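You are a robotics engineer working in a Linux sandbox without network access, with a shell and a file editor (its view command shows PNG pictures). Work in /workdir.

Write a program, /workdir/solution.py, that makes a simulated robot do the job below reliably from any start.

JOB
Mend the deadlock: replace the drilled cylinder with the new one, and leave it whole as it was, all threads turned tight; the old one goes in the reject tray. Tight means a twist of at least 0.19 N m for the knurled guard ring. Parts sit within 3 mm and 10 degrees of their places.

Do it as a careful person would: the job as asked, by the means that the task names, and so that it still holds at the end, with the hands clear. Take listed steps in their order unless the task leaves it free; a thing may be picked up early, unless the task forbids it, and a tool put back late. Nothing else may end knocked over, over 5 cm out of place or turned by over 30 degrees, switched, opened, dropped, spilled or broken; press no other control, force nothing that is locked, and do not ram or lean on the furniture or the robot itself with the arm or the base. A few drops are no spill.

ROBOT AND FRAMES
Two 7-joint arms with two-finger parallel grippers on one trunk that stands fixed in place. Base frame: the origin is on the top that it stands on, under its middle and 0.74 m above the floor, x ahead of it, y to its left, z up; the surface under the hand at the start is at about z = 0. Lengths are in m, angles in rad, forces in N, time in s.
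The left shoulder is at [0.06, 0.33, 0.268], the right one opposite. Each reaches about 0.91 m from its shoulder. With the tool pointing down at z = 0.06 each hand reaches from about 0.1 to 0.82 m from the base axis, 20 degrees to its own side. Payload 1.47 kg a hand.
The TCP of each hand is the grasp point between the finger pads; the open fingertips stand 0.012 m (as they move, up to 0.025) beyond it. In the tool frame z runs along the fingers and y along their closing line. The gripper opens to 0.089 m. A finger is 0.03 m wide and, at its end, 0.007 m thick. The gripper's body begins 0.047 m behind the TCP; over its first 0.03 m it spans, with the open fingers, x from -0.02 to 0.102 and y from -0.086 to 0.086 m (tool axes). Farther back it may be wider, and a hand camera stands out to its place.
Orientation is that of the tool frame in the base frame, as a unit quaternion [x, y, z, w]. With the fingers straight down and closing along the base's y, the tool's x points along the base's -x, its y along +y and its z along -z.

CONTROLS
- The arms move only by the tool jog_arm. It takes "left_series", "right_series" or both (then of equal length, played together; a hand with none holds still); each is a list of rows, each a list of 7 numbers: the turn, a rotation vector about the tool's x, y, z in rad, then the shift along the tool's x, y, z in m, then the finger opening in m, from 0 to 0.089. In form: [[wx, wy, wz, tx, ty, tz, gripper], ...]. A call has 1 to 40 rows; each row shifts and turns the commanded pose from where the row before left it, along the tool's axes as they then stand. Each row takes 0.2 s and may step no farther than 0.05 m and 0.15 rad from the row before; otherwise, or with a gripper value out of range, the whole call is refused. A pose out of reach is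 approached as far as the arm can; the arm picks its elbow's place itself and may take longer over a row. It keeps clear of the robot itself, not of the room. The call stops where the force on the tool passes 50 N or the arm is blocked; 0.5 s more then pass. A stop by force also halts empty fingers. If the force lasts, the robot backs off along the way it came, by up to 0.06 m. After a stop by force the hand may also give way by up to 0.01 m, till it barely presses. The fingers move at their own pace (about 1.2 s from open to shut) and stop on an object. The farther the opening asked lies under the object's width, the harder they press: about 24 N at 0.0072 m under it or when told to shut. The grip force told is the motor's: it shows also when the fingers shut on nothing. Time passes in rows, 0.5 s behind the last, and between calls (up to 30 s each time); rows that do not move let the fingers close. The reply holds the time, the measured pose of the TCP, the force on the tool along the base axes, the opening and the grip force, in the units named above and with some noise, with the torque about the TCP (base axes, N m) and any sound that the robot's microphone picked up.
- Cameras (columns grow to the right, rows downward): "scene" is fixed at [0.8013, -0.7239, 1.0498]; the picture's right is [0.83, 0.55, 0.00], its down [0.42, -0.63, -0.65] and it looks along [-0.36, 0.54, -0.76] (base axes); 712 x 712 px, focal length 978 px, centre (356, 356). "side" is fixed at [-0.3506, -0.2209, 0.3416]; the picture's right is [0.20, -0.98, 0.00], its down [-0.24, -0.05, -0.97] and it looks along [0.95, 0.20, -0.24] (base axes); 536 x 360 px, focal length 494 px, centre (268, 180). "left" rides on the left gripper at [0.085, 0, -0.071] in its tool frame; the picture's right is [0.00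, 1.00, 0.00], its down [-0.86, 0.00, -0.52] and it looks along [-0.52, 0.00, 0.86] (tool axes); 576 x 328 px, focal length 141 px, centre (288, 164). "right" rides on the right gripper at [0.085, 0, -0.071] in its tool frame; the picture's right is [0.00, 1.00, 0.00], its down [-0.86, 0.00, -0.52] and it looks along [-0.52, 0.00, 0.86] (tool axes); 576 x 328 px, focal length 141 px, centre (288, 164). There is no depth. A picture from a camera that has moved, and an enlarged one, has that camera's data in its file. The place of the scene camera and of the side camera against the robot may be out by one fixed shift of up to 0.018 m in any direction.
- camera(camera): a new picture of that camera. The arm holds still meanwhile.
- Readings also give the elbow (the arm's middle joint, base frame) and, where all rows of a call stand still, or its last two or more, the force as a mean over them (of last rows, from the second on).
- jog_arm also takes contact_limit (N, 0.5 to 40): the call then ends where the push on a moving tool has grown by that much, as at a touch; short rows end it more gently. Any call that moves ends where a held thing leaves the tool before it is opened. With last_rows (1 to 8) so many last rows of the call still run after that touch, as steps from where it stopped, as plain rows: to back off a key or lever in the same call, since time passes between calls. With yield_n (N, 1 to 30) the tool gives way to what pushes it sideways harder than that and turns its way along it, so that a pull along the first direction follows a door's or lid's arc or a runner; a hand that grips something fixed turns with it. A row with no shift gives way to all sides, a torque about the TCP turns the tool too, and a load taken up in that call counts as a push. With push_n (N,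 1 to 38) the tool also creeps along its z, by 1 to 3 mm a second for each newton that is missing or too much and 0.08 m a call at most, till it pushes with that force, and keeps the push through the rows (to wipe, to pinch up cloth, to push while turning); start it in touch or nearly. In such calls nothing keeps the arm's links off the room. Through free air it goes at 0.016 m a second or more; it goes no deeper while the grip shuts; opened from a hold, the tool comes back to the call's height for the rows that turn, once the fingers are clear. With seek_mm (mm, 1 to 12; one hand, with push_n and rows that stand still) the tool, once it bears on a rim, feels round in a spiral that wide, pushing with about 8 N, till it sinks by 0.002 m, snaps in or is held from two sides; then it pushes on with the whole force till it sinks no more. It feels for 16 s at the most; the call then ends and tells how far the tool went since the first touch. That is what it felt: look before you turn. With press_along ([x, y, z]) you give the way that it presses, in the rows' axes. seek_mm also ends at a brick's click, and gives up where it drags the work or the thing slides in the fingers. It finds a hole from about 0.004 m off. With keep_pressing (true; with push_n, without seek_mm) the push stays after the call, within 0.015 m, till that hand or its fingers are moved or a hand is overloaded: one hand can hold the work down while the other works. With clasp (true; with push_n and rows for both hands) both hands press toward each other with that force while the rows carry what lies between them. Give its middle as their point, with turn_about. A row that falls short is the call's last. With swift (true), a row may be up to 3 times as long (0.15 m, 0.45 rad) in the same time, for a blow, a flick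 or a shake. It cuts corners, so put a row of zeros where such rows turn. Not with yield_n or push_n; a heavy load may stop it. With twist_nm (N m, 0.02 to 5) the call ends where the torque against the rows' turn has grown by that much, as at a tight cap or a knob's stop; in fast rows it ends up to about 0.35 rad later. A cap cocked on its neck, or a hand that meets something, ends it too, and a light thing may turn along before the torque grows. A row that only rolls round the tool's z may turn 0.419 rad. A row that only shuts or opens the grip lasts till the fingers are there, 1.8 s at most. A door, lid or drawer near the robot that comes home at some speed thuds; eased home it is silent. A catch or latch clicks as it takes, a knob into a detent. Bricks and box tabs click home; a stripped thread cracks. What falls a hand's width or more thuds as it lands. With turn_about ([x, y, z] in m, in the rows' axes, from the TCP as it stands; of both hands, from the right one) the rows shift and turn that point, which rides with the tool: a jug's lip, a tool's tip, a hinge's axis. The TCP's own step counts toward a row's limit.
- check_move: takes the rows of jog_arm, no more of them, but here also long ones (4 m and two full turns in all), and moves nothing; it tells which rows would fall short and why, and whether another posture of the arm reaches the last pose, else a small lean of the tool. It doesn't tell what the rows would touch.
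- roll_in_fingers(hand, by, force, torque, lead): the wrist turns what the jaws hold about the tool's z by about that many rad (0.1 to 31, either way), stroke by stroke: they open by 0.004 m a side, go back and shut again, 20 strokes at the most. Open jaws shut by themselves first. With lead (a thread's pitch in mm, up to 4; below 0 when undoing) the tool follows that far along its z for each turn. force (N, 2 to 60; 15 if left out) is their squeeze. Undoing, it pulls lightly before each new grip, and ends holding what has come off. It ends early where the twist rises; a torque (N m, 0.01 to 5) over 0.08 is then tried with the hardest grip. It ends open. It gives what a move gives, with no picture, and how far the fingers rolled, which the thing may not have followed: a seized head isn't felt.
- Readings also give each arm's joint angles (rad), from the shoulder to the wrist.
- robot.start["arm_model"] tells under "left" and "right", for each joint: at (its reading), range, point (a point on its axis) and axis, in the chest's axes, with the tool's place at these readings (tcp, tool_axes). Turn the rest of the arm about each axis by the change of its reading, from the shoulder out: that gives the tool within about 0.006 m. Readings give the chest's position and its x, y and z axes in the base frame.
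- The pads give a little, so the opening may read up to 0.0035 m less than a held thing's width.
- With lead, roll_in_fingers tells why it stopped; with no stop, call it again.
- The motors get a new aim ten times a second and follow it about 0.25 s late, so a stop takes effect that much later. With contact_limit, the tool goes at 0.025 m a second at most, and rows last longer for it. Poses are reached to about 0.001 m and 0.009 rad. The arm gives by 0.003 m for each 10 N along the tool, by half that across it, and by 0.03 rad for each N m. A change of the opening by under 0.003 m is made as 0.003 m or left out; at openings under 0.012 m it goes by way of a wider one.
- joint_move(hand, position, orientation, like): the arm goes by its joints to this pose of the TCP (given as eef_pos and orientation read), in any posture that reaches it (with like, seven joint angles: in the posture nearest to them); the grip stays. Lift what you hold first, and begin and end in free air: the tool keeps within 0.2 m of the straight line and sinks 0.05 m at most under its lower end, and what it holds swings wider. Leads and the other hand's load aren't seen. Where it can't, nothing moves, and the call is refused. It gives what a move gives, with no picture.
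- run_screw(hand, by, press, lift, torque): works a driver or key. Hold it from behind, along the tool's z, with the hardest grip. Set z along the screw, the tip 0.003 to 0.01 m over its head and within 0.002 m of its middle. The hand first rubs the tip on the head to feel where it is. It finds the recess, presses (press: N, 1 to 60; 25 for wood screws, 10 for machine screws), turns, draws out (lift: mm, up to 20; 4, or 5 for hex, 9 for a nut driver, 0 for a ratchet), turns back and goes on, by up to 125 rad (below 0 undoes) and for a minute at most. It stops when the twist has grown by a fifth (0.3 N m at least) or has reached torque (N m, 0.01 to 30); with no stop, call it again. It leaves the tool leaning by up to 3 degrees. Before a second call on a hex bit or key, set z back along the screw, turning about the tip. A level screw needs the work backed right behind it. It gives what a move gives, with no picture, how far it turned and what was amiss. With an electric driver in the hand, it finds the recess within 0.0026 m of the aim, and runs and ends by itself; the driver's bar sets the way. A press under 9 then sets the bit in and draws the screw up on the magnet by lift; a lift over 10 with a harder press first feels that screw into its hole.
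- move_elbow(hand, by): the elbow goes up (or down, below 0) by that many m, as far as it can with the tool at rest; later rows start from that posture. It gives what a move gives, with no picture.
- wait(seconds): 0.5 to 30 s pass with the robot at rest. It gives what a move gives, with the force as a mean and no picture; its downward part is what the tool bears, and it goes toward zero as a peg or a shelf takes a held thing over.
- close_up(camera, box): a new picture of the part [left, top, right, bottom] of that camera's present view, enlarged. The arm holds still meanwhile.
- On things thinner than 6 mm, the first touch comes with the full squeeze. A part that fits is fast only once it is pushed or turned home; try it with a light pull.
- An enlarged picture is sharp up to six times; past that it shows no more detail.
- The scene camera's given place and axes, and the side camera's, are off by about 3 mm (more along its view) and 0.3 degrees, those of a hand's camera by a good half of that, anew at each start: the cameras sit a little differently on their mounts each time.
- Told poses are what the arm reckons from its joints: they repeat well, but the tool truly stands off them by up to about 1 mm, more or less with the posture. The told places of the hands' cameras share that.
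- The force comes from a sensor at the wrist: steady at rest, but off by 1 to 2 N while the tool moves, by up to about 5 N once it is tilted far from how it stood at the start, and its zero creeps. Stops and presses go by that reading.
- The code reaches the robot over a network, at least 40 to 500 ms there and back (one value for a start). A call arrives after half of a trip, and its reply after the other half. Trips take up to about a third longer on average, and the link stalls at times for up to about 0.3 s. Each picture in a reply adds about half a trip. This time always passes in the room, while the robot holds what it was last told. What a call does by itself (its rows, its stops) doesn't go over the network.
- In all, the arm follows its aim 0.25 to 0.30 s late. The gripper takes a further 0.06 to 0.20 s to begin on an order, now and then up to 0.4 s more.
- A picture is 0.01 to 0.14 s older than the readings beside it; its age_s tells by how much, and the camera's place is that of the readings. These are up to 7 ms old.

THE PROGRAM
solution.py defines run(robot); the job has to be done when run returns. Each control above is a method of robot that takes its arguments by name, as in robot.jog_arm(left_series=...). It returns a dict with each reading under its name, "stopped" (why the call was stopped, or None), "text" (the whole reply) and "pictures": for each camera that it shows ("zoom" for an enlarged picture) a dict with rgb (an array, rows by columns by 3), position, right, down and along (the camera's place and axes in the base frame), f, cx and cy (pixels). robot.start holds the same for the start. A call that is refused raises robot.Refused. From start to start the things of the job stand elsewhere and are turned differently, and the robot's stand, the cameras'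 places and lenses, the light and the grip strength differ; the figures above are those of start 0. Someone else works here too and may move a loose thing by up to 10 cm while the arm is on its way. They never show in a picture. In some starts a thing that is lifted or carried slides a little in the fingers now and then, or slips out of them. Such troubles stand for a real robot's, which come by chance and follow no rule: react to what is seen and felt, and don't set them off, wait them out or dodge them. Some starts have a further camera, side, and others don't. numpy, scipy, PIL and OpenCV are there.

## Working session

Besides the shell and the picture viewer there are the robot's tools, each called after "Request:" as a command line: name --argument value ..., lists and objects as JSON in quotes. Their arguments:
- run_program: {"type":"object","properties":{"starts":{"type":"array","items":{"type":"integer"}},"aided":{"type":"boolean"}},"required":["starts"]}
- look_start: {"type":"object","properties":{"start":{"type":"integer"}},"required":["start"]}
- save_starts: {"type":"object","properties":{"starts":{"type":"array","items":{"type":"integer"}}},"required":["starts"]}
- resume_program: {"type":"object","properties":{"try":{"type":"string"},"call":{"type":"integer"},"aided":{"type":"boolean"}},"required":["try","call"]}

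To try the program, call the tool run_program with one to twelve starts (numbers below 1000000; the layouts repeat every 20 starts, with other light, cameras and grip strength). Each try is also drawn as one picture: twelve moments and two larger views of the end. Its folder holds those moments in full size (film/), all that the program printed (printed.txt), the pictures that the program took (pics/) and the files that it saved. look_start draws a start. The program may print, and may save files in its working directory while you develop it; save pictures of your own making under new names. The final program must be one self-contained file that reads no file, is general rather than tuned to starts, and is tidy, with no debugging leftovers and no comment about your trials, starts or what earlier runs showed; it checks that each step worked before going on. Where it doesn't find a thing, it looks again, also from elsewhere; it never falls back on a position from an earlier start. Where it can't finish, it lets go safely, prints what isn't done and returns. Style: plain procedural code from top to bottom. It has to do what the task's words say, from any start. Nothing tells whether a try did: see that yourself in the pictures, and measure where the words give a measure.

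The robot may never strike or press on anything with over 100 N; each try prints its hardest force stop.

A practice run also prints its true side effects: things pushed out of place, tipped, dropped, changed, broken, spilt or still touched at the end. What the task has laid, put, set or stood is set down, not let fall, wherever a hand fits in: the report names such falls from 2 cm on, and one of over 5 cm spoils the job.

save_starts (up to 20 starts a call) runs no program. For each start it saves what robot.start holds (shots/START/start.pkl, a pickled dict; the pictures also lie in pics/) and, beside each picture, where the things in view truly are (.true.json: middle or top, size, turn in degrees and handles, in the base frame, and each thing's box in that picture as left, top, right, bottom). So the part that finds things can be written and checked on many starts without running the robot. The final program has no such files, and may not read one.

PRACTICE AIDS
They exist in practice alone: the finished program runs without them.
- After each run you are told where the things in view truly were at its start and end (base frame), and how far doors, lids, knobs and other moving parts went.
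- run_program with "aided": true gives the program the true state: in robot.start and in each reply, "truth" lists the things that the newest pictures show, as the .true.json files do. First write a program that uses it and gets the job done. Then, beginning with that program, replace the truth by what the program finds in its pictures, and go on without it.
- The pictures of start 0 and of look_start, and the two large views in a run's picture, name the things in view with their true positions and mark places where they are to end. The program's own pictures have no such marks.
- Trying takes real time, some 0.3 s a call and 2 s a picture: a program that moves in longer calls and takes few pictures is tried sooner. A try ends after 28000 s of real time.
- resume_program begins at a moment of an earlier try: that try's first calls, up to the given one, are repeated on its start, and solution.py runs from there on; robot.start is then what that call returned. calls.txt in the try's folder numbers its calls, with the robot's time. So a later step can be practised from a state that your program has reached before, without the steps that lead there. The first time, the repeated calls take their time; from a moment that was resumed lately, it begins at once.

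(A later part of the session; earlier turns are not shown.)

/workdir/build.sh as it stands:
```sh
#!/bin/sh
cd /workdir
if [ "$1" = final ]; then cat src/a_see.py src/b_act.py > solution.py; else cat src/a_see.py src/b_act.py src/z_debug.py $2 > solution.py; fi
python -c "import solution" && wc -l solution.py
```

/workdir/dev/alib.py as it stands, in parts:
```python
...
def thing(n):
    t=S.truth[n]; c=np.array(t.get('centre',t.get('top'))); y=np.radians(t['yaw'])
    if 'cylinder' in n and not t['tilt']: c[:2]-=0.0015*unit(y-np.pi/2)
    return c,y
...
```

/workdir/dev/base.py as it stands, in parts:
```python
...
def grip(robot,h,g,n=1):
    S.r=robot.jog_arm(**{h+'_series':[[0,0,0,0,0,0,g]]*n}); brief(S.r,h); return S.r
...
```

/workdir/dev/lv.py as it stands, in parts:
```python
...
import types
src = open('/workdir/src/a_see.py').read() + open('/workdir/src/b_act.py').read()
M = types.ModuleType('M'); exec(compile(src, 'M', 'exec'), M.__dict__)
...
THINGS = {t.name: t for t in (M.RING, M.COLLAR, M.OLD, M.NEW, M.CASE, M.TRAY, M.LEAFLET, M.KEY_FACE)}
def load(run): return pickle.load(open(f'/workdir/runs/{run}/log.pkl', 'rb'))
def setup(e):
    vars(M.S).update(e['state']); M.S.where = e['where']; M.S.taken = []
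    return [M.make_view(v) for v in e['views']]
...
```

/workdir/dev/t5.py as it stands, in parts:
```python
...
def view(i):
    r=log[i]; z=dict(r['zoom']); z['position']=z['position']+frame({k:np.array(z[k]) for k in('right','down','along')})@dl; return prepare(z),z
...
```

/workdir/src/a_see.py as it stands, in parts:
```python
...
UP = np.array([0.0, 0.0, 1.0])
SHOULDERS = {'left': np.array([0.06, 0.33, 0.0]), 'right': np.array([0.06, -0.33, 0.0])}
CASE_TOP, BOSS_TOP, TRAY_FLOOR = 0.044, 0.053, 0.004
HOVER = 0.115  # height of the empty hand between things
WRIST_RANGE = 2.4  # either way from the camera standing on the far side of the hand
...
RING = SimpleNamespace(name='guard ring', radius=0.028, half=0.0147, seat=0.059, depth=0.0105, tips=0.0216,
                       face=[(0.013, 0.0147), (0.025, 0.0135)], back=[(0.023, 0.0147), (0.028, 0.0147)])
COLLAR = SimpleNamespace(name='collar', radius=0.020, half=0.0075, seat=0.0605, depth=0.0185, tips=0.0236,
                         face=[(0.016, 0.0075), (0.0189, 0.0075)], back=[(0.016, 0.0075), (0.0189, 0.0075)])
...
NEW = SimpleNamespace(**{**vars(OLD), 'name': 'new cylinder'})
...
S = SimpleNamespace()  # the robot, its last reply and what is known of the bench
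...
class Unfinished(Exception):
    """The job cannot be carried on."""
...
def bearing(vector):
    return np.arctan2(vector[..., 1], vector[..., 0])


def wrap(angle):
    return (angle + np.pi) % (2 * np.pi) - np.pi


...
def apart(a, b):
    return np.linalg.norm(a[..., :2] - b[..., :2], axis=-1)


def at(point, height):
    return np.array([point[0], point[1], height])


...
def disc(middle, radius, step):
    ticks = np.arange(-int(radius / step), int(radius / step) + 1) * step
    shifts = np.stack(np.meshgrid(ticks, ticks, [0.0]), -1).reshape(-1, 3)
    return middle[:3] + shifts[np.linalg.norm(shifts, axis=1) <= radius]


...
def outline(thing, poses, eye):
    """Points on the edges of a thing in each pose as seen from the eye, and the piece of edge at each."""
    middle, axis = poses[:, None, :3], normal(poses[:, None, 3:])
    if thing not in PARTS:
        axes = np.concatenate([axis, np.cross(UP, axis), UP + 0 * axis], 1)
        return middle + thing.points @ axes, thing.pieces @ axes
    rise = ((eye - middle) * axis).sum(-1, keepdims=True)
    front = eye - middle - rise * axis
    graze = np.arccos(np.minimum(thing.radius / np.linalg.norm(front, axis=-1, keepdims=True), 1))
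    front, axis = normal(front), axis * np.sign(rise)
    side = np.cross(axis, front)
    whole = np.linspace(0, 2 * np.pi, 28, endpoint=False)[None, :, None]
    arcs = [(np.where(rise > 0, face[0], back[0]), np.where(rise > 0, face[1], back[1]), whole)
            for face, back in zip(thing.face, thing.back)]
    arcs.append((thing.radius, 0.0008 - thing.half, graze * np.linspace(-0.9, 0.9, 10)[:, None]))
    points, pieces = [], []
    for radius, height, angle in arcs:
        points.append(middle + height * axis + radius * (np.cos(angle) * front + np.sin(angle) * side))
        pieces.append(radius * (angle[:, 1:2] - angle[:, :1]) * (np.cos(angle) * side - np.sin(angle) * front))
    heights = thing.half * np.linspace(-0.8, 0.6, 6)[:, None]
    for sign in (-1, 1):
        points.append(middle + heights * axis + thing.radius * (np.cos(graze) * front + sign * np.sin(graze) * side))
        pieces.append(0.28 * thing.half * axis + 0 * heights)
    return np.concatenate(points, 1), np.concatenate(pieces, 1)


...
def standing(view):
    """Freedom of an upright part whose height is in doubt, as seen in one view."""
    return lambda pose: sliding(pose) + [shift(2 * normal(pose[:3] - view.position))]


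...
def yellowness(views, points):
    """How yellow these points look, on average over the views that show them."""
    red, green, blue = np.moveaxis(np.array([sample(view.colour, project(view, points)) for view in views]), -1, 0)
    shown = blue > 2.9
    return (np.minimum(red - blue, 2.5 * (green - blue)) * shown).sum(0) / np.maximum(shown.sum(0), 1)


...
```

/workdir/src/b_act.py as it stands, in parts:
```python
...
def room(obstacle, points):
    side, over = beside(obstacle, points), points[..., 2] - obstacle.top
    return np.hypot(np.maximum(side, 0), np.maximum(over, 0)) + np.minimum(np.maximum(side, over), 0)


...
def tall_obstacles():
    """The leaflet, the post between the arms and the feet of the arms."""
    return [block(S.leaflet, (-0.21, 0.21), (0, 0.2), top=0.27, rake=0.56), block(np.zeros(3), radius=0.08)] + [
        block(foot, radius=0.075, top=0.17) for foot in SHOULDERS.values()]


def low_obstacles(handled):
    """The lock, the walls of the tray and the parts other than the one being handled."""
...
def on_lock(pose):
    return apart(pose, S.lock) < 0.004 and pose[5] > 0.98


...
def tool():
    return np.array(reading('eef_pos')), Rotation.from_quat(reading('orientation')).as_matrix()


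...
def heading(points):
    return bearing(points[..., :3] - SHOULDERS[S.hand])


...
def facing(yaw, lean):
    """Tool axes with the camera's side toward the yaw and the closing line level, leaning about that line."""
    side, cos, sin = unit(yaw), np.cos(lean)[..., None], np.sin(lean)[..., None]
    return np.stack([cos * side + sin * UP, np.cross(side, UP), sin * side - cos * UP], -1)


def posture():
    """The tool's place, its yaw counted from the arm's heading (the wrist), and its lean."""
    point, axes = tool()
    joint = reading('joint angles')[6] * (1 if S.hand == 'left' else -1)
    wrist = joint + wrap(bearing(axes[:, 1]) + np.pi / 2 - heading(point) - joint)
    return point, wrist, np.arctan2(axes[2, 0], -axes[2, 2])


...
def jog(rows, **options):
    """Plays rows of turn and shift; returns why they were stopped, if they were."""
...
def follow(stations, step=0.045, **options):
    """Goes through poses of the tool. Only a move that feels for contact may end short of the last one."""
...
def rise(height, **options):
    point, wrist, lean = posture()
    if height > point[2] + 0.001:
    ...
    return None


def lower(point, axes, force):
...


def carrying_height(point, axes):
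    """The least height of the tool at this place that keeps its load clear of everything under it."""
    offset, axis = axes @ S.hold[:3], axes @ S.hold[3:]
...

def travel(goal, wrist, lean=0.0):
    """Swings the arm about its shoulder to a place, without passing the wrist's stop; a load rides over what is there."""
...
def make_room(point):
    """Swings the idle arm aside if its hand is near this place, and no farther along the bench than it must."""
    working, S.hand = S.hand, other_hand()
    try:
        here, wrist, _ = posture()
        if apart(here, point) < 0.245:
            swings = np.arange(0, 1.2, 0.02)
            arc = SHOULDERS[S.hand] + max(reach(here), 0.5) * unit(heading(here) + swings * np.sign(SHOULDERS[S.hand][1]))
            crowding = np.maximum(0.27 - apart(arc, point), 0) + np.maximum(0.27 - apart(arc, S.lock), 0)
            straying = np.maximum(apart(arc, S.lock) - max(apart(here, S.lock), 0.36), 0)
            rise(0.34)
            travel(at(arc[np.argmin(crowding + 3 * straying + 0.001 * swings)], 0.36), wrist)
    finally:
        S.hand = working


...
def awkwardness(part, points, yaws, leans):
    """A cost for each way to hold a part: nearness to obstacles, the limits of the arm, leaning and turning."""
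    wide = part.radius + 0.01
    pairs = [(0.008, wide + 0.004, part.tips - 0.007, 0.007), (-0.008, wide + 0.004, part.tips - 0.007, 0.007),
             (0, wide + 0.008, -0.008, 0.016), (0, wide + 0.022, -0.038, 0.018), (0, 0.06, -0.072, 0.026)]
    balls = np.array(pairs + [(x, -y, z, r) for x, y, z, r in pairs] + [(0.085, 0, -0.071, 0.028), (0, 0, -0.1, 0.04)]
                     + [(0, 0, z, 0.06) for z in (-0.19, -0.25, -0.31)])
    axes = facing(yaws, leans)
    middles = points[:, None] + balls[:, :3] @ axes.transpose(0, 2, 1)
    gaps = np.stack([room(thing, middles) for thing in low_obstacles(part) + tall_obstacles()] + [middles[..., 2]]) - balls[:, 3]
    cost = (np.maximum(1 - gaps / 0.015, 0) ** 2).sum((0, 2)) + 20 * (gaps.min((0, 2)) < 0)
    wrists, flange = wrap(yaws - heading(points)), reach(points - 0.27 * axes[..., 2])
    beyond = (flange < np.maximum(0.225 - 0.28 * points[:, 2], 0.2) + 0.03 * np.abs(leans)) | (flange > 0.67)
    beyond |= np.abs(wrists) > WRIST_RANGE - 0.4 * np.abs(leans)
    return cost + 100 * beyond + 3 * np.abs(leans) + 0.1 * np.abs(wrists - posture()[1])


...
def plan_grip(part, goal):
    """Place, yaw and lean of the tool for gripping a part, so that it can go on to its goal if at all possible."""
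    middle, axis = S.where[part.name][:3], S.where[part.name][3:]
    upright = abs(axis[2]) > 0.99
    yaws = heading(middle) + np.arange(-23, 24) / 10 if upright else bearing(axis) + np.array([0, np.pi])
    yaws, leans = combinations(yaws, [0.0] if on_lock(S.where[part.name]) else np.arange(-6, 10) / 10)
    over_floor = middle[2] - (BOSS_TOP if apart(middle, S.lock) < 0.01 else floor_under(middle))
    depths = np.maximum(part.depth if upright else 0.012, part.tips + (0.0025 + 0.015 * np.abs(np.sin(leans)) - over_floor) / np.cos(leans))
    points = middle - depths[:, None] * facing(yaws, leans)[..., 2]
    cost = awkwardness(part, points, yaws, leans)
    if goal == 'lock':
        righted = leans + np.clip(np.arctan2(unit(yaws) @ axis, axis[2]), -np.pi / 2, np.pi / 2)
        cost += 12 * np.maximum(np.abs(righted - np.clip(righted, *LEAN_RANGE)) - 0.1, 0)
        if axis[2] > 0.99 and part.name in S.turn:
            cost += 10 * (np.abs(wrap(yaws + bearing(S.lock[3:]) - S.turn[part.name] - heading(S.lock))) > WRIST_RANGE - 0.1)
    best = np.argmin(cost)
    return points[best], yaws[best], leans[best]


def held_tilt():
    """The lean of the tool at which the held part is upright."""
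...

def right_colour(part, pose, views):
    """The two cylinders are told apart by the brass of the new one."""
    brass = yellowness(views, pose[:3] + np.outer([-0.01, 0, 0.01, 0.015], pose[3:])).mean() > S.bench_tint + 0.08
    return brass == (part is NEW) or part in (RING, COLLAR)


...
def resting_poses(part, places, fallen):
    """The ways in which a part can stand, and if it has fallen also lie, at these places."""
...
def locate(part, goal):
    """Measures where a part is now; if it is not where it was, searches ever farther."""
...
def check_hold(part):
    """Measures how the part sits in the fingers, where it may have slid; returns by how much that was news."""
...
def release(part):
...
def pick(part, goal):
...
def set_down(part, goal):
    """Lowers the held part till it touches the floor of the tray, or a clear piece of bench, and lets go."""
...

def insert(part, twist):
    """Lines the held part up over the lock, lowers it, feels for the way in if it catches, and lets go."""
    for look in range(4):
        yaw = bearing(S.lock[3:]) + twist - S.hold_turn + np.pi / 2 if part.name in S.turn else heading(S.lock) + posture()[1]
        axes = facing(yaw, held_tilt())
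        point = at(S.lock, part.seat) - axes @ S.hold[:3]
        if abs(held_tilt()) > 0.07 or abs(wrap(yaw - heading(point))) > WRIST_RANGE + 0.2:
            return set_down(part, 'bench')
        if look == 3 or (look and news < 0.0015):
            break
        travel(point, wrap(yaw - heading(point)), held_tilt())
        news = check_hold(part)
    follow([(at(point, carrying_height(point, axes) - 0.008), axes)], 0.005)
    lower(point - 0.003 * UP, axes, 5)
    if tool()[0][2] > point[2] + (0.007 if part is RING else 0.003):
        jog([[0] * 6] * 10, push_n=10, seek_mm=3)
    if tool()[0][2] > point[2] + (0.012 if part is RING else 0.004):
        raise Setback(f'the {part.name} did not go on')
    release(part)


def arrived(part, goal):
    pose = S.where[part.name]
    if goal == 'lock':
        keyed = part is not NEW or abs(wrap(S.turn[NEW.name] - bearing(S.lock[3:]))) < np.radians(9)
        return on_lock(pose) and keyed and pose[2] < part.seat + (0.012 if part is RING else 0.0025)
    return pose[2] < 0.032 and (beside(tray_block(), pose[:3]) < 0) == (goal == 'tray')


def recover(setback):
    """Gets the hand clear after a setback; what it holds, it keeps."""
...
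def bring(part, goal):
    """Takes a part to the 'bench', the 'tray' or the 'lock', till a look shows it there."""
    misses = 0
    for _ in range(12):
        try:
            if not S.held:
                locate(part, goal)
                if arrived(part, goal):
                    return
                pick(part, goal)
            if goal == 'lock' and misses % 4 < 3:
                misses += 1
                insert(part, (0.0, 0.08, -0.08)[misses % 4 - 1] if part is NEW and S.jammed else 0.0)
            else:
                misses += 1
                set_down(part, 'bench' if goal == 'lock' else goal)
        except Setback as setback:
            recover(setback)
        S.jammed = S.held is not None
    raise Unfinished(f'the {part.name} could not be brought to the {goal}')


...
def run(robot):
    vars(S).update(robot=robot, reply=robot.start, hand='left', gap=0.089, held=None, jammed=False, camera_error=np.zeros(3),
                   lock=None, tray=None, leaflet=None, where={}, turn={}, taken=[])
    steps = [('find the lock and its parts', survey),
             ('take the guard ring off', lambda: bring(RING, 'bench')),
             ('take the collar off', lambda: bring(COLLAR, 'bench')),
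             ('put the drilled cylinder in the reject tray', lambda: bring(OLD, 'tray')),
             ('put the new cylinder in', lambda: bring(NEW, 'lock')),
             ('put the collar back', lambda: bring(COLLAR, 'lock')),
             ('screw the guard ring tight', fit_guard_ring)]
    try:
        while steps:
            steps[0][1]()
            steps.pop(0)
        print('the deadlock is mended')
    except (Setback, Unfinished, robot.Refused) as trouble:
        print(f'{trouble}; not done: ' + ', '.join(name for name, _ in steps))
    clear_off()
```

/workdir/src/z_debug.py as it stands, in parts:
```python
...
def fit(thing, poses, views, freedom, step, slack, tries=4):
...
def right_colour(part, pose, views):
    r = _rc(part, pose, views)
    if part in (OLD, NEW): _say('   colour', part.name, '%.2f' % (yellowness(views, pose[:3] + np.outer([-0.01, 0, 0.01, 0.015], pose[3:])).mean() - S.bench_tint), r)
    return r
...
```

View /workdir/pics/inlock.png

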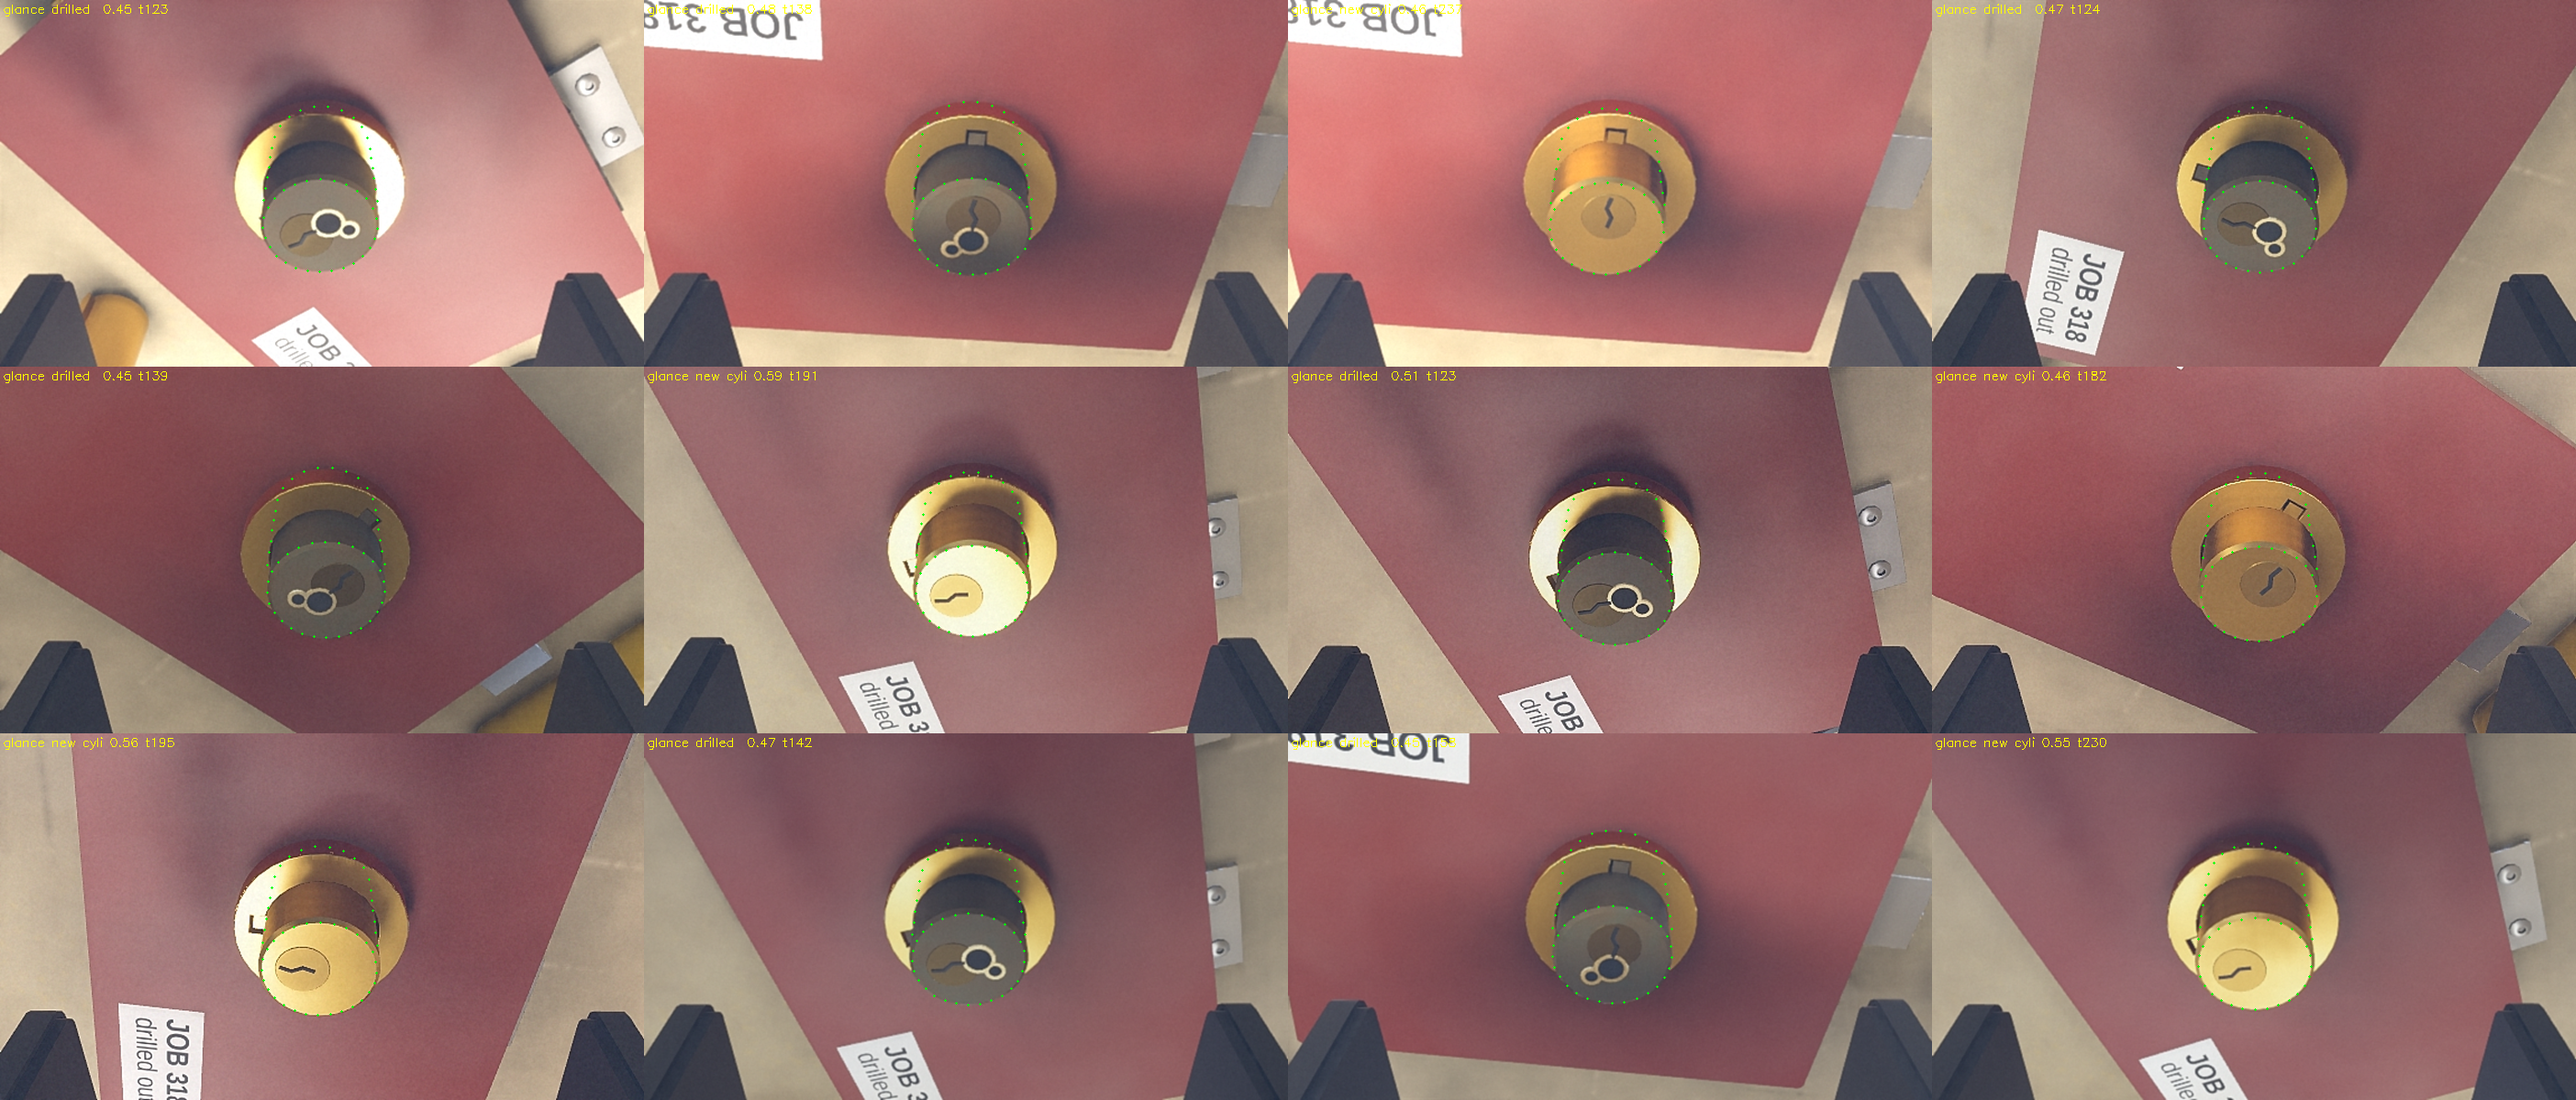

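```bash
cd /workdir && python - <<'EOF'
import re
a=open('src/a_see.py').read()
a=a.replace("""    arcs.append((thing.radius, 0.0008 - thing.half, graze * np.linspace(-0.9, 0.9, 10)[:, None]))
""","""    in_boss = (apart(middle, S.lock)[..., None] < 0.008) & (thing.radius < BORE)
    foot = np.maximum(0.0008 - thing.half, in_boss * BOSS_TOP - middle[..., 2:])
    arcs.append((thing.radius, foot, graze * np.linspace(-0.9, 0.9, 10)[:, None]))
""")
a=a.replace("""    heights = thing.half * np.linspace(-0.8, 0.6, 6)[:, None]
""","""    heights = foot + (thing.half - foot) * np.linspace(0.1, 0.8, 6)[:, None]
""")
a=a.replace("pieces.append(0.28 * thing.half * axis + 0 * heights)","pieces.append(0.14 * (thing.half - foot) * axis + 0 * heights)")
a=a.replace("CASE_TOP, BOSS_TOP, TRAY_FLOOR = 0.044, 0.053, 0.004","CASE_TOP, BOSS_TOP, BORE, TRAY_FLOOR = 0.044, 0.053, 0.0152, 0.004")
open('src/a_see.py','w').write(a)
b=open('src/b_act.py').read()
b=b.replace("""    gaps = np.stack([room(thing, middles) for thing in low_obstacles(part) + tall_obstacles()] + [middles[..., 2]]) - balls[:, 3]
""","""    over_bench = middles[..., 2] + 0.015 * (balls[:, 2] > -0.02)
    gaps = np.stack([room(thing, middles) for thing in low_obstacles(part) + tall_obstacles()] + [over_bench]) - balls[:, 3]
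""")
b=b.replace("""        if axis[2] > 0.99 and part.name in S.turn:
            cost += 10 * (np.abs(wrap(yaws + bearing(S.lock[3:]) - S.turn[part.name] - heading(S.lock))) > WRIST_RANGE - 0.1)
""","""        if axis[2] > 0.99:
            final_yaws = yaws + bearing(S.lock[3:]) - S.turn[part.name] if part.name in S.turn else heading(S.lock)
            cost += 10 * ((np.abs(wrap(final_yaws - heading(S.lock))) > WRIST_RANGE - 0.1) | (leans != 0))
""")
b=b.replace("""def right_colour(part, pose, views):
    \"\"\"The two cylinders are told apart by the brass of the new one.\"\"\"
    brass = yellowness(views, pose[:3] + np.outer([-0.01, 0, 0.01, 0.015], pose[3:])).mean() > S.bench_tint + 0.08
    return brass == (part is NEW) or part in (RING, COLLAR)
""","""def brassiness(part, pose, views):
    \"\"\"How much yellower than the bench a part looks just inside its outline.\"\"\"
    edges = [outline(part, pose[None], view.position)[0][0] for view in views]
    return np.median([yellowness([view], 0.75 * edge + 0.25 * edge.mean(0)) for view, edge in zip(views, edges)]) - S.bench_tint


def right_colour(part, pose, views):
    \"\"\"The two cylinders are told apart by the brass of the new one.\"\"\"
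    return part in (RING, COLLAR) or (brassiness(part, pose, views) > 0.04) == (part is NEW)
""")
old=b[b.index("def insert(part, twist):"):b.index("def arrived(")]
new='''def line_up(part, twist):
    """Carries the held part over the lock; returns the tool's pose that seats it, or None if this grip will not do."""
    news = np.inf
    for looks in range(4):
        yaw = bearing(S.lock[3:]) + twist - S.hold_turn + np.pi / 2 if part.name in S.turn else heading(S.lock) + posture()[1]
        axes = facing(yaw, held_tilt())
        point = at(S.lock, part.seat) - axes @ S.hold[:3]
        if abs(held_tilt()) > 0.07 or abs(wrap(yaw - heading(point))) > WRIST_RANGE + 0.2:
            return None
        if news > 0.0015 and looks < 3:
            travel(point, wrap(yaw - heading(point)), held_tilt())
            news = check_hold(part)
    return point, axes


def insert(part):
    """Lowers the held part onto the lock, feeling for the way in if it catches; failing that, sets it down for a new grip."""
    for twist in (0.0, 0.08, -0.08):
        seated = line_up(part, twist)
        if seated is None:
            break
        point, axes = seated
        follow([(at(point, carrying_height(point, axes) - 0.008), axes)], 0.005)
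        lower(point - 0.003 * UP, axes, 5)
        if tool()[0][2] > point[2] + (0.007 if part is RING else 0.003):
            jog([[0] * 6] * 10, push_n=10, seek_mm=3)
        if tool()[0][2] < point[2] + (0.012 if part is RING else 0.004):
            return release(part)
        print(f'the {part.name} did not go on')
        rise(carrying_height(*tool()))
    set_down(part, 'bench')


'''
b=b.replace(old,new)
old=b[b.index("    misses = 0\n"):b.index("    raise Unfinished(f'the {part.name} could not be brought")]
new='''    for _ in range(12):
        try:
            if not S.held:
                locate(part, goal)
                if arrived(part, goal):
                    return
                pick(part, goal)
            if goal == 'lock':
                insert(part)
            else:
                set_down(part, goal)
        except Setback as setback:
            recover(setback)
'''
b=b.replace(old,new)
b=b.replace(" jammed=False,","")
b=b.replace("""            rise(0.34)
            travel(at(arc[np.argmin(crowding + 3 * straying + 0.001 * swings)], 0.36), wrist)
""","""            aside = at(arc[np.argmin(crowding + 3 * straying + 0.001 * swings)], 0.36)
            if np.linalg.norm(aside - here) > 0.015:
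                S.gap = 0.089
                rise(0.34)
                travel(aside, wrist)
""")
open('src/b_act.py','w').write(b)
z=open('src/z_debug.py').read()
z=z.replace("(yellowness(views, pose[:3] + np.outer([-0.01, 0, 0.01, 0.015], pose[3:])).mean() - S.bench_tint)","brassiness(part, pose, views)")
open('src/z_debug.py','w').write(z)
EOF
cat > /tmp/t.py <<'EOF'
import sys; sys.path.insert(0,'/workdir/dev')
from lv import *
np.set_printoptions(precision=1,suppress=True)
for s in (0,3,12,14):
    L=load(f'010_start{s}')
    for e in [e for e in L if e['who']=='glance' and 'cyl' in e['name']]:
        views=setup(e); part=THINGS[e['name']]; g=e['where'][part.name]
        pose,score=M.fit(part, M.resting_poses(part, M.disc(g,0.025,0.002),False), views, M.standing(views[0]),0.002,0.0003)
        print(s,part.name,'old %.2f'%e['score'],'new %.2f'%score,(pose[:3]-[*M.S.lock[:2],part.seat])*1000 if pose[2]>0.04 else '', 'brass %.2f'%M.brassiness(part,pose,views))
EOF
python /tmp/t.py
```

```text
0 new cylinder old 0.69 new 0.69  brass 0.27
0 drilled cylinder old 0.45 new 0.68 [-0.7  0.9  0.9] brass -0.03
0 drilled cylinder old 0.48 new 0.61 [-0.3 -0.9  1.3] brass -0.05
0 drilled cylinder old 0.47 new 0.68 [-0.7  0.5  2.1] brass -0.03
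0 drilled cylinder old 0.47 new 0.61 [ 0.3 -1.   0.5] brass -0.02
0 drilled cylinder old 0.77 new 0.76  brass -0.05
0 new cylinder old 0.72 new 0.72  brass 0.24
0 new cylinder old 0.64 new 0.71 [-0.5  0.6  1.5] brass -0.23
0 new cylinder old 0.46 new 0.61 [ 0.5 -0.7  1.8] brass 0.39
3 new cylinder old 0.66 new 0.66  brass 0.36
3 drilled cylinder old 0.47 new 0.69 [-0.6 -0.2  1.1] brass -0.05
3 drilled cylinder old 0.45 new 0.54 [-0.1 -1.   0.6] brass -0.07
3 drilled cylinder old 0.62 new 0.62  brass -0.16
3 new cylinder old 0.76 new 0.76  brass 0.24
3 new cylinder old 0.59 new 0.72 [-0.5  0.7  1.9] brass 0.02
12 new cylinder old 0.72 new 0.71  brass 0.38
12 drilled cylinder old 0.51 new 0.63 [0.7 0.7 0.9] brass -0.09
12 drilled cylinder old 0.78 new 0.78  brass -0.10
12 new cylinder old 0.75 new 0.76  brass 0.38
12 new cylinder old 0.75 new 0.75  brass 0.37
12 new cylinder old 0.46 new 0.57 [-0.5 -0.4  1.3] brass 0.39
12 new cylinder old 0.56 new 0.74 [-0.1  0.7  1.1] brass 0.37
14 new cylinder old 0.74 new 0.74  brass 0.24
14 drilled cylinder old 0.47 new 0.64 [0.2 0.5 0.9] brass -0.07
14 drilled cylinder old 0.45 new 0.55 [-0.8  0.2  1.1] brass -0.07
14 drilled cylinder old 0.70 new 0.71  brass 0.00
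14 new cylinder old 0.70 new 0.70  brass 0.45
14 new cylinder old 0.49 new 0.64 [-0.5 -0.7  1.1] brass 0.43
14 new cylinder old 0.55 new 0.72 [0.9 0.6 1.6] brass 0.34
```

```bash
cd /workdir && python - <<'EOF'
b=open('src/b_act.py').read()
b=b.replace("""    return np.median([yellowness([view], 0.75 * edge + 0.25 * edge.mean(0)) for view, edge in zip(views, edges)]) - S.bench_tint
""","""    tints = [yellowness([view], 0.75 * edge + 0.25 * edge.mean(0)) for view, edge in zip(views, edges)]
    return np.percentile(tints, 70) - S.bench_tint
""")
b=b.replace("""    \"\"\"The two cylinders are told apart by the brass of the new one.\"\"\"
    return part in (RING, COLLAR) or (brassiness(part, pose, views) > 0.04) == (part is NEW)""","""    \"\"\"Away from the lock, the two cylinders are told apart by the brass of the new one.\"\"\"
    return part in (RING, COLLAR) or on_lock(pose) or (brassiness(part, pose, views) > 0.13) == (part is NEW)""")
b=b.replace("(0.012 if part is RING else 0.0025)","(0.012 if part is RING else 0.004)")
open('src/b_act.py','w').write(b)
EOF
python /tmp/t.py | awk '{print $1,$2,$NF}' | tr '\n' ';'; ./build.sh dev
```

```text
0 new 0.35;0 drilled -0.02;0 drilled -0.03;0 drilled -0.02;0 drilled -0.01;0 drilled -0.03;0 new 0.31;0 new -0.02;0 new 0.39;3 new 0.38;3 drilled -0.04;3 drilled -0.04;3 drilled -0.14;3 new 0.28;3 new 0.12;12 new 0.40;12 drilled -0.06;12 drilled -0.06;12 new 0.41;12 new 0.41;12 new 0.40;12 new 0.45;14 new 0.26;14 drilled -0.06;14 drilled -0.04;14 drilled 0.03;14 new 0.46;14 new 0.43;14 new 0.39;1105 solution.py
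```

Request:
run_program --starts '[0,1,4,7,9,10,12,13,15,16,18,19]' --aided true

```text
start 0: the program ran to its end; ended at 340 s after 192 calls; force stops 0; side effects: none; picture: runs/011_start0/film.png
truly, at the start (base frame, m): new cylinder middle [0.477, -0.18, 0.02], turned -101.0 degrees; knurled guard ring middle [0.45, -0.05, 0.059], turned 0.0 degrees; drilled cylinder middle [0.45, -0.052, 0.05], turned 0.0 degrees; door scrap top [0.25, -0.055, 0.004], turned 0.0 degrees; leaflet middle [0.536, 0.221, 0.133], turned -20.0 degrees; reject tray middle [0.25, -0.055, 0.015], turned 0.0 degrees
truly, at the end (base frame, m): new cylinder middle [0.45, -0.051, 0.05], turned -1.0 degrees; knurled guard ring middle [0.45, -0.05, 0.059], turned -4.0 degrees; drilled cylinder middle [0.255, -0.055, 0.024], turned 18.0 degrees; door scrap top [0.25, -0.055, 0.004], turned 0.0 degrees; leaflet middle [0.536, 0.221, 0.133], turned -20.0 degrees; reject tray middle [0.25, -0.055, 0.015], turned 0.0 degrees
] F [-0.4, -0.3, 0.1] Tz 0.0 w 0.0721 0.1 q7 -2.405 
 295.8  jog r 1  [450.1 -50.3  72.9] F [-0.8, -2.7, 0.1] Tz -0.04 w 0.056 24.1 q7 -2.402 
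 304.1  jog r 35 {'twist_nm': 0.14} [450.1 -50.2  71.6] F [-2.7, -2.5, -0.1] Tz 0.04 w 0.056 23.4 q7 2.149 
 305.5  jog r 1  [451.  -50.   73.4] F [-0.2, -0.4, -0.2] Tz 0.0 w 0.0721 0.0 q7 2.15 
 309.7  jog r 1 {'contact_limit': 8} [451.  -50.6  73.4] F [-0.5, -0.2, 0.1] Tz 0.0 w 0.0717 0.1 q7 -2.403 
 311.0  jog r 1  [450.9 -50.3  73.4] F [-0.4, 0.5, 0.1] Tz 0.0 w 0.0553 23.5 q7 -2.403 
 318.3  jog r 35 {'twist_nm': 0.14} [450.  -50.2  72.4] F [-2.0, -0.1, -0.1] Tz -0.18 w 0.0549 23.8 q7 1.51 stopped in row 32 (right hand): the torque grew by the amount asked
 319.5  jog r 1  [450.  -50.1  72.4] F [-0.4, -0.2, 0.0] Tz 0.01 w 0.0717 0.1 q7 1.501 
 323.2  jog r 1 {'contact_limit': 8} [450.6 -50.3  72.6] F [-0.4, -0.3, 0.2] Tz 0.01 w 0.0717 0.1 q7 -2.4 
 324.6  jog r 1  [450.6 -50.1  72.6] F [-0.4, 0.3, -0.1] Tz 0.02 w 0.0556 24.0 q7 -2.402 
 325.4  jog r 1  [450.6 -50.1  72.6] F [-1.3, 0.3, 0.4] Tz 0.22 w 0.0556 23.6 q7 -2.375 
 326.2  jog r 1  [450.6 -50.1  72.6] F [-0.9, 0.0, 0.0] Tz 0.22 w 0.0556 23.2 q7 -2.347 
 327.0  jog r 1  [450.6 -50.2  72.6] F [-0.7, -0.4, -0.1] Tz 0.23 w 0.0556 23.7 q7 -2.32 
 327.8  jog r 1  [450.6 -50.2  72.6] F [-0.5, -0.5, 0.2] Tz 0.27 w 0.0556 23.8 q7 -2.288 
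 328.5  jog r 1  [450.6 -50.2  72.5] F [-0.4, -0.5, 0.1] Tz 0.29 w 0.0556 23.7 q7 -2.258 
 329.3  jog r 1  [450.6 -50.2  72.5] F [-0.3, -0.9, 0.0] Tz 0.33 w 0.0556 24.1 q7 -2.231 
 330.3  jog r 1  [450.6 -50.2  72.5] F [-0.2, -0.9, 0.0] Tz 0.35 w 0.0556 24.3 q7 -2.203 
 331.1  jog r 1  [450.6 -50.2  72.5] F [0.0, -0.8, 0.0] Tz 0.34 w 0.0556 23.6 q7 -2.18 
 331.9  jog r 1  [450.6 -50.3  72.5] F [-0.5, -0.7, 0.2] Tz 0.35 w 0.0556 23.8 q7 -2.147 
 332.7  jog r 1  [450.6 -50.3  72.5] F [-0.4, -0.5, -0.2] Tz 0.36 w 0.0556 23.9 q7 -2.119 
 333.5  jog r 1  [450.5 -50.3  72.5] F [-0.3, -0.6, 0.0] Tz 0.71 w 0.0556 23.4 q7 -2.103 
 334.6  jog r 1  [450.5 -50.3  72.5] F [-0.7, -0.3, -0.2] Tz 0.01 w 0.0717 0.1 q7 -2.077 
 335.8    plan_grip [450.4 -50.2  77.1] wrist 2.10 lean 0.00
 337.1  jog r 1  [450.5 -50.6 114.6] F [-0.5, -0.4, -0.2] Tz 0.01 w 0.0886 0.1 q7 -2.108 
 337.1   fit glance guard ring s=0.54 [450.5 -50.2  58.2] dir 0.0 tilt 0.0 ERR [ 0.5 -0.2 -0.8] yaw -4.0 tilt 0 n=503 0.1s
the guard ring is home and bore 0.71 N m
the deadlock is mended
 338.2  jog r 1  [450.5 -50.6 114.7] F [-0.7, -0.3, -0.1] Tz 0.01 w 0.0886 0.1 q7 -2.107

start 1: the program ran to its end; ended at 310 s after 164 calls; force stops 0; side effects: none; picture: runs/011_start1/film.png
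truly, at the start (base frame, m): new cylinder middle [0.362, -0.376, 0.02], turned 28.0 degrees; knurled guard ring middle [0.283, -0.212, 0.059], turned -45.0 degrees; drilled cylinder middle [0.282, -0.213, 0.05], turned -45.0 degrees; door scrap top [0.138, -0.074, 0.004], turned -45.0 degrees; leaflet middle [0.544, -0.127, 0.133], turned -57.0 degrees; reject tray middle [0.138, -0.074, 0.015], turned -45.0 degrees
truly, at the end (base frame, m): new cylinder middle [0.282, -0.213, 0.05], turned -46.0 degrees; knurled guard ring middle [0.283, -0.212, 0.059], turned -51.0 degrees; drilled cylinder middle [0.14, -0.086, 0.024], turned 9.0 degrees; door scrap top [0.138, -0.074, 0.004], turned -45.0 degrees; reject tray middle [0.138, -0.074, 0.015], turned -45.0 degrees; leaflet middle [0.544, -0.127, 0.133], turned -57.0 degrees
.129 
 274.1  jog r 1 {'contact_limit': 8} [ 282.9 -212.    73.2] F [-0.2, 0.3, -0.6] Tz 0.01 w 0.0723 0.1 q7 -2.124 
 275.6  jog r 1  [ 282.9 -212.    73.2] F [-0.1, 0.4, -0.5] Tz 0.0 w 0.0555 28.1 q7 -2.124 
 282.8  jog r 35 {'twist_nm': 0.14} [ 283.2 -212.2   72.6] F [1.2, 0.6, -0.3] Tz -0.2 w 0.0549 28.1 q7 1.672 stopped in row 33 (right hand): the torque grew by the amount asked
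 284.1  jog r 1  [ 283.2 -212.2   72.6] F [0.0, 0.3, -0.4] Tz 0.0 w 0.0717 0.1 q7 1.663 
 287.9  jog r 1 {'contact_limit': 8} [ 282.2 -211.4   73.1] F [0.1, 0.3, -0.4] Tz 0.0 w 0.0717 0.0 q7 -2.117 
 289.4  jog r 1  [ 282.  -211.5   73. ] F [-0.1, -0.1, -0.4] Tz -0.02 w 0.0555 28.1 q7 -2.117 
 290.4  jog r 1  [ 282.7 -211.7   73. ] F [0.0, -0.5, -0.4] Tz -0.04 w 0.0552 27.7 q7 -2.093 
 291.3  jog r 1  [ 282.7 -211.7   73. ] F [0.3, 0.0, -0.4] Tz -0.02 w 0.0549 28.1 q7 -2.061 
 292.2  jog r 1  [ 282.7 -211.7   73. ] F [0.0, 0.1, -0.3] Tz 0.2 w 0.0549 27.9 q7 -2.044 
 293.1  jog r 1  [ 282.7 -211.6   73. ] F [0.2, 0.4, -0.4] Tz 0.22 w 0.0549 28.2 q7 -2.018 
 294.0  jog r 1  [ 282.7 -211.6   73. ] F [0.4, 0.2, -0.3] Tz 0.24 w 0.0549 27.5 q7 -1.993 
 294.9  jog r 1  [ 282.7 -211.6   72.9] F [0.3, 0.0, -0.4] Tz 0.25 w 0.0549 28.0 q7 -1.965 
 295.8  jog r 1  [ 282.7 -211.6   72.9] F [0.3, 0.3, -0.4] Tz 0.27 w 0.0549 27.5 q7 -1.941 
 296.7  jog r 1  [ 282.7 -211.6   72.9] F [0.2, 0.1, -0.5] Tz 0.3 w 0.0549 27.1 q7 -1.915 
 297.6  jog r 1  [ 282.7 -211.6   72.9] F [0.6, 0.0, -0.5] Tz 0.34 w 0.0549 27.7 q7 -1.894 
 298.5  jog r 1  [ 282.7 -211.5   72.9] F [0.2, 0.3, -0.5] Tz 0.36 w 0.0549 28.5 q7 -1.864 
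 299.4  jog r 1  [ 282.5 -211.7   73.1] F [0.3, 0.2, -0.1] Tz 0.35 w 0.0549 28.3 q7 -1.836 
 300.3  jog r 1  [ 282.5 -211.7   73.1] F [0.3, 0.3, -0.4] Tz 0.34 w 0.0549 28.3 q7 -1.813 
 301.2  jog r 1  [ 282.4 -211.7   73.1] F [0.2, 0.3, -0.1] Tz 0.45 w 0.0549 28.3 q7 -1.787 
 302.1  jog r 1  [ 282.1 -211.4   73. ] F [-0.5, 0.6, -0.3] Tz 0.78 w 0.0549 28.4 q7 -1.766 
 303.4  jog r 1  [ 282.5 -212.4   72.9] F [0.2, 0.5, -0.6] Tz 0.01 w 0.0717 0.1 q7 -1.751 
 304.7    plan_grip [ 282.6 -211.8   77.1] wrist 2.00 lean 0.00
 306.2  jog r 1  [ 283.  -211.1  114.7] F [0.0, 0.4, -0.5] Tz 0.01 w 0.0888 0.0 q7 -1.773 
 306.2   fit glance guard ring s=0.72 [ 282.4 -212.3   59. ] dir 0.0 tilt 0.0 ERR [-0.6 -0.3  0. ] yaw -51.0 tilt 0 n=503 0.2s
the guard ring is home and bore 0.78 N m
the deadlock is mended
 307.6  jog r 1  [ 283.  -211.1  114.7] F [-0.1, 0.4, -0.5] Tz 0.01 w 0.0888 0.0 q7 -1.773

start 4: the program ran to its end; ended at 481 s after 235 calls; force stops 0; side effects: none; picture: runs/011_start4/film.png
truly, at the start (base frame, m): new cylinder middle [0.258, -0.422, 0.02], turned -148.0 degrees; knurled guard ring middle [0.354, -0.283, 0.059], turned -45.0 degrees; drilled cylinder middle [0.353, -0.284, 0.05], turned -45.0 degrees; door scrap top [0.209, -0.145, 0.004], turned -45.0 degrees; leaflet middle [0.626, -0.194, 0.133], turned -47.0 degrees; reject tray middle [0.209, -0.145, 0.015], turned -45.0 degrees
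truly, at the end (base frame, m): new cylinder middle [0.327, -0.38, 0.016], turned -105.0 degrees; hardened steel collar middle [0.356, -0.483, 0.008], turned -82.0 degrees; knurled guard ring middle [0.48, -0.407, 0.015], turned -149.0 degrees; drilled cylinder middle [0.212, -0.146, 0.024], turned -2.0 degrees; door scrap top [0.209, -0.145, 0.004], turned -45.0 degrees; leaflet middle [0.626, -0.194, 0.133], turned -47.0 degrees; reject tray middle [0.209, -0.145, 0.015], turned -45.0 degrees
.0 tilt 90 n=982 1.0s
 422.6    colour new cylinder 0.38 True
 422.6   fit keyway_turn keyway s=0.24 [ 347.9 -387.8   17.6] dir -81.7 tilt 90.0 ERR [20.9 -7.8  1.6] yaw -105.0 tilt 90 n=79 0.0s
 422.6 PICK new cylinder lock
 422.6    plan_grip [ 333.5 -381.6   31.1] wrist -0.07 lean -0.40
 430.4  jog r 17 {'contact_limit': 6} [ 334.1 -381.1   71.6] F [-1.0, -1.0, 2.0] Tz -0.06 w 0.0488 0.3 q7 0.07 stopped in row 11 (right hand): the force on the tool changed by as much as was asked
the fingers met something on their way to the new cylinder; trying again
 431.6  jog r 1  [ 334.1 -381.1   71.6] F [-0.5, -0.8, 0.8] Tz -0.05 w 0.0648 0.0 q7 0.072 
 432.8 LOOK_AROUND [ 327.8 -380.1   17.2] 0.04
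 444.3   fit study new cylinder s=0.42 [ 328.3 -380.3   17.5] dir -12.9 tilt 91.8 ERR [ 1.3 -0.3  1.5] yaw -105.0 tilt 90 n=982 1.8s
 444.3    colour new cylinder 0.38 True
 444.3   fit keyway_turn keyway s=0.25 [ 349.2 -383.7   16.9] dir -75.9 tilt 90.0 ERR [22.2 -3.7  0.9] yaw -105.0 tilt 90 n=79 0.0s
 444.3 PICK new cylinder lock
 444.3    plan_grip [ 333.9 -381.6   31.1] wrist -0.04 lean -0.40
 452.8  jog r 17 {'contact_limit': 6} [ 333.7 -382.    71.6] F [-0.5, -0.5, 1.6] Tz -0.04 w 0.0491 0.1 q7 0.058 stopped in row 11 (right hand): the force on the tool changed by as much as was asked
the fingers met something on their way to the new cylinder; trying again
 454.2  jog r 1  [ 333.7 -381.9   71.5] F [-0.4, -0.7, 0.8] Tz -0.04 w 0.0648 0.1 q7 0.059 
 455.4 LOOK_AROUND [ 328.3 -380.3   17.5] 0.04
 467.1   fit study new cylinder s=0.47 [ 328.1 -380.1   17.2] dir 165.1 tilt 91.4 ERR [ 1.1 -0.1  1.2] yaw -105.0 tilt 90 n=982 1.4s
 467.1    colour new cylinder 0.38 True
 467.1   fit keyway_turn keyway s=0.22 [ 348.  -387.2   17.7] dir -80.4 tilt 90.0 ERR [21.  -7.2  1.7] yaw -105.0 tilt 90 n=79 0.0s
 467.1 PICK new cylinder lock
 467.1    plan_grip [ 333.7 -381.7   31.1] wrist -0.07 lean -0.40
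 475.3  jog r 17 {'contact_limit': 6} [ 333.4 -381.3   71.6] F [-1.0, -0.9, 2.0] Tz -0.05 w 0.0488 0.1 q7 0.086 stopped in row 11 (right hand): the force on the tool changed by as much as was asked
the fingers met something on their way to the new cylinder; trying again
 476.5  jog r 1  [ 333.4 -381.3   71.6] F [-0.6, -0.8, 0.7] Tz -0.06 w 0.0648 0.0 q7 0.087 
the new cylinder could not be brought to the lock; not done: put the new cylinder in, put the collar back, screw the guard ring tight
 478.9  jog r 1  [ 333.1 -382.1  125.2] F [-0.4, -0.9, 0.7] Tz -0.06 w 0.0848 0.1 q7 0.204

start 7: the program ran to its end; ended at 307 s after 159 calls; force stops 0; side effects: none; picture: runs/011_start7/film.png
truly, at the start (base frame, m): new cylinder middle [0.383, -0.375, 0.02], turned 89.0 degrees; knurled guard ring middle [0.283, -0.212, 0.059], turned -45.0 degrees; drilled cylinder middle [0.282, -0.213, 0.05], turned -45.0 degrees; door scrap top [0.138, -0.074, 0.004], turned -45.0 degrees; leaflet middle [0.471, -0.053, 0.133], turned -62.0 degrees; reject tray middle [0.138, -0.074, 0.015], turned -45.0 degrees
truly, at the end (base frame, m): new cylinder middle [0.282, -0.213, 0.05], turned -46.0 degrees; knurled guard ring middle [0.283, -0.212, 0.059], turned -42.0 degrees; drilled cylinder middle [0.144, -0.087, 0.024], turned 9.0 degrees; door scrap top [0.138, -0.074, 0.004], turned -45.0 degrees; leaflet middle [0.471, -0.053, 0.133], turned -62.0 degrees; reject tray middle [0.138, -0.074, 0.015], turned -45.0 degrees
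act_limit': 8} [ 283.8 -212.9   73.5] F [0.5, -0.2, 0.3] Tz 0.0 w 0.0722 0.2 q7 -2.169 
 261.2  jog r 1  [ 283.  -212.1   73.7] F [0.4, 1.0, 0.6] Tz 0.01 w 0.0559 28.0 q7 -2.168 
 269.0  jog r 35 {'twist_nm': 0.14} [ 282.9 -212.2   72.4] F [2.9, 1.2, 0.6] Tz -0.05 w 0.0559 27.8 q7 2.091 
 270.3  jog r 1  [ 283.1 -212.3   73.5] F [0.4, -0.2, 0.3] Tz -0.01 w 0.0718 0.0 q7 2.082 
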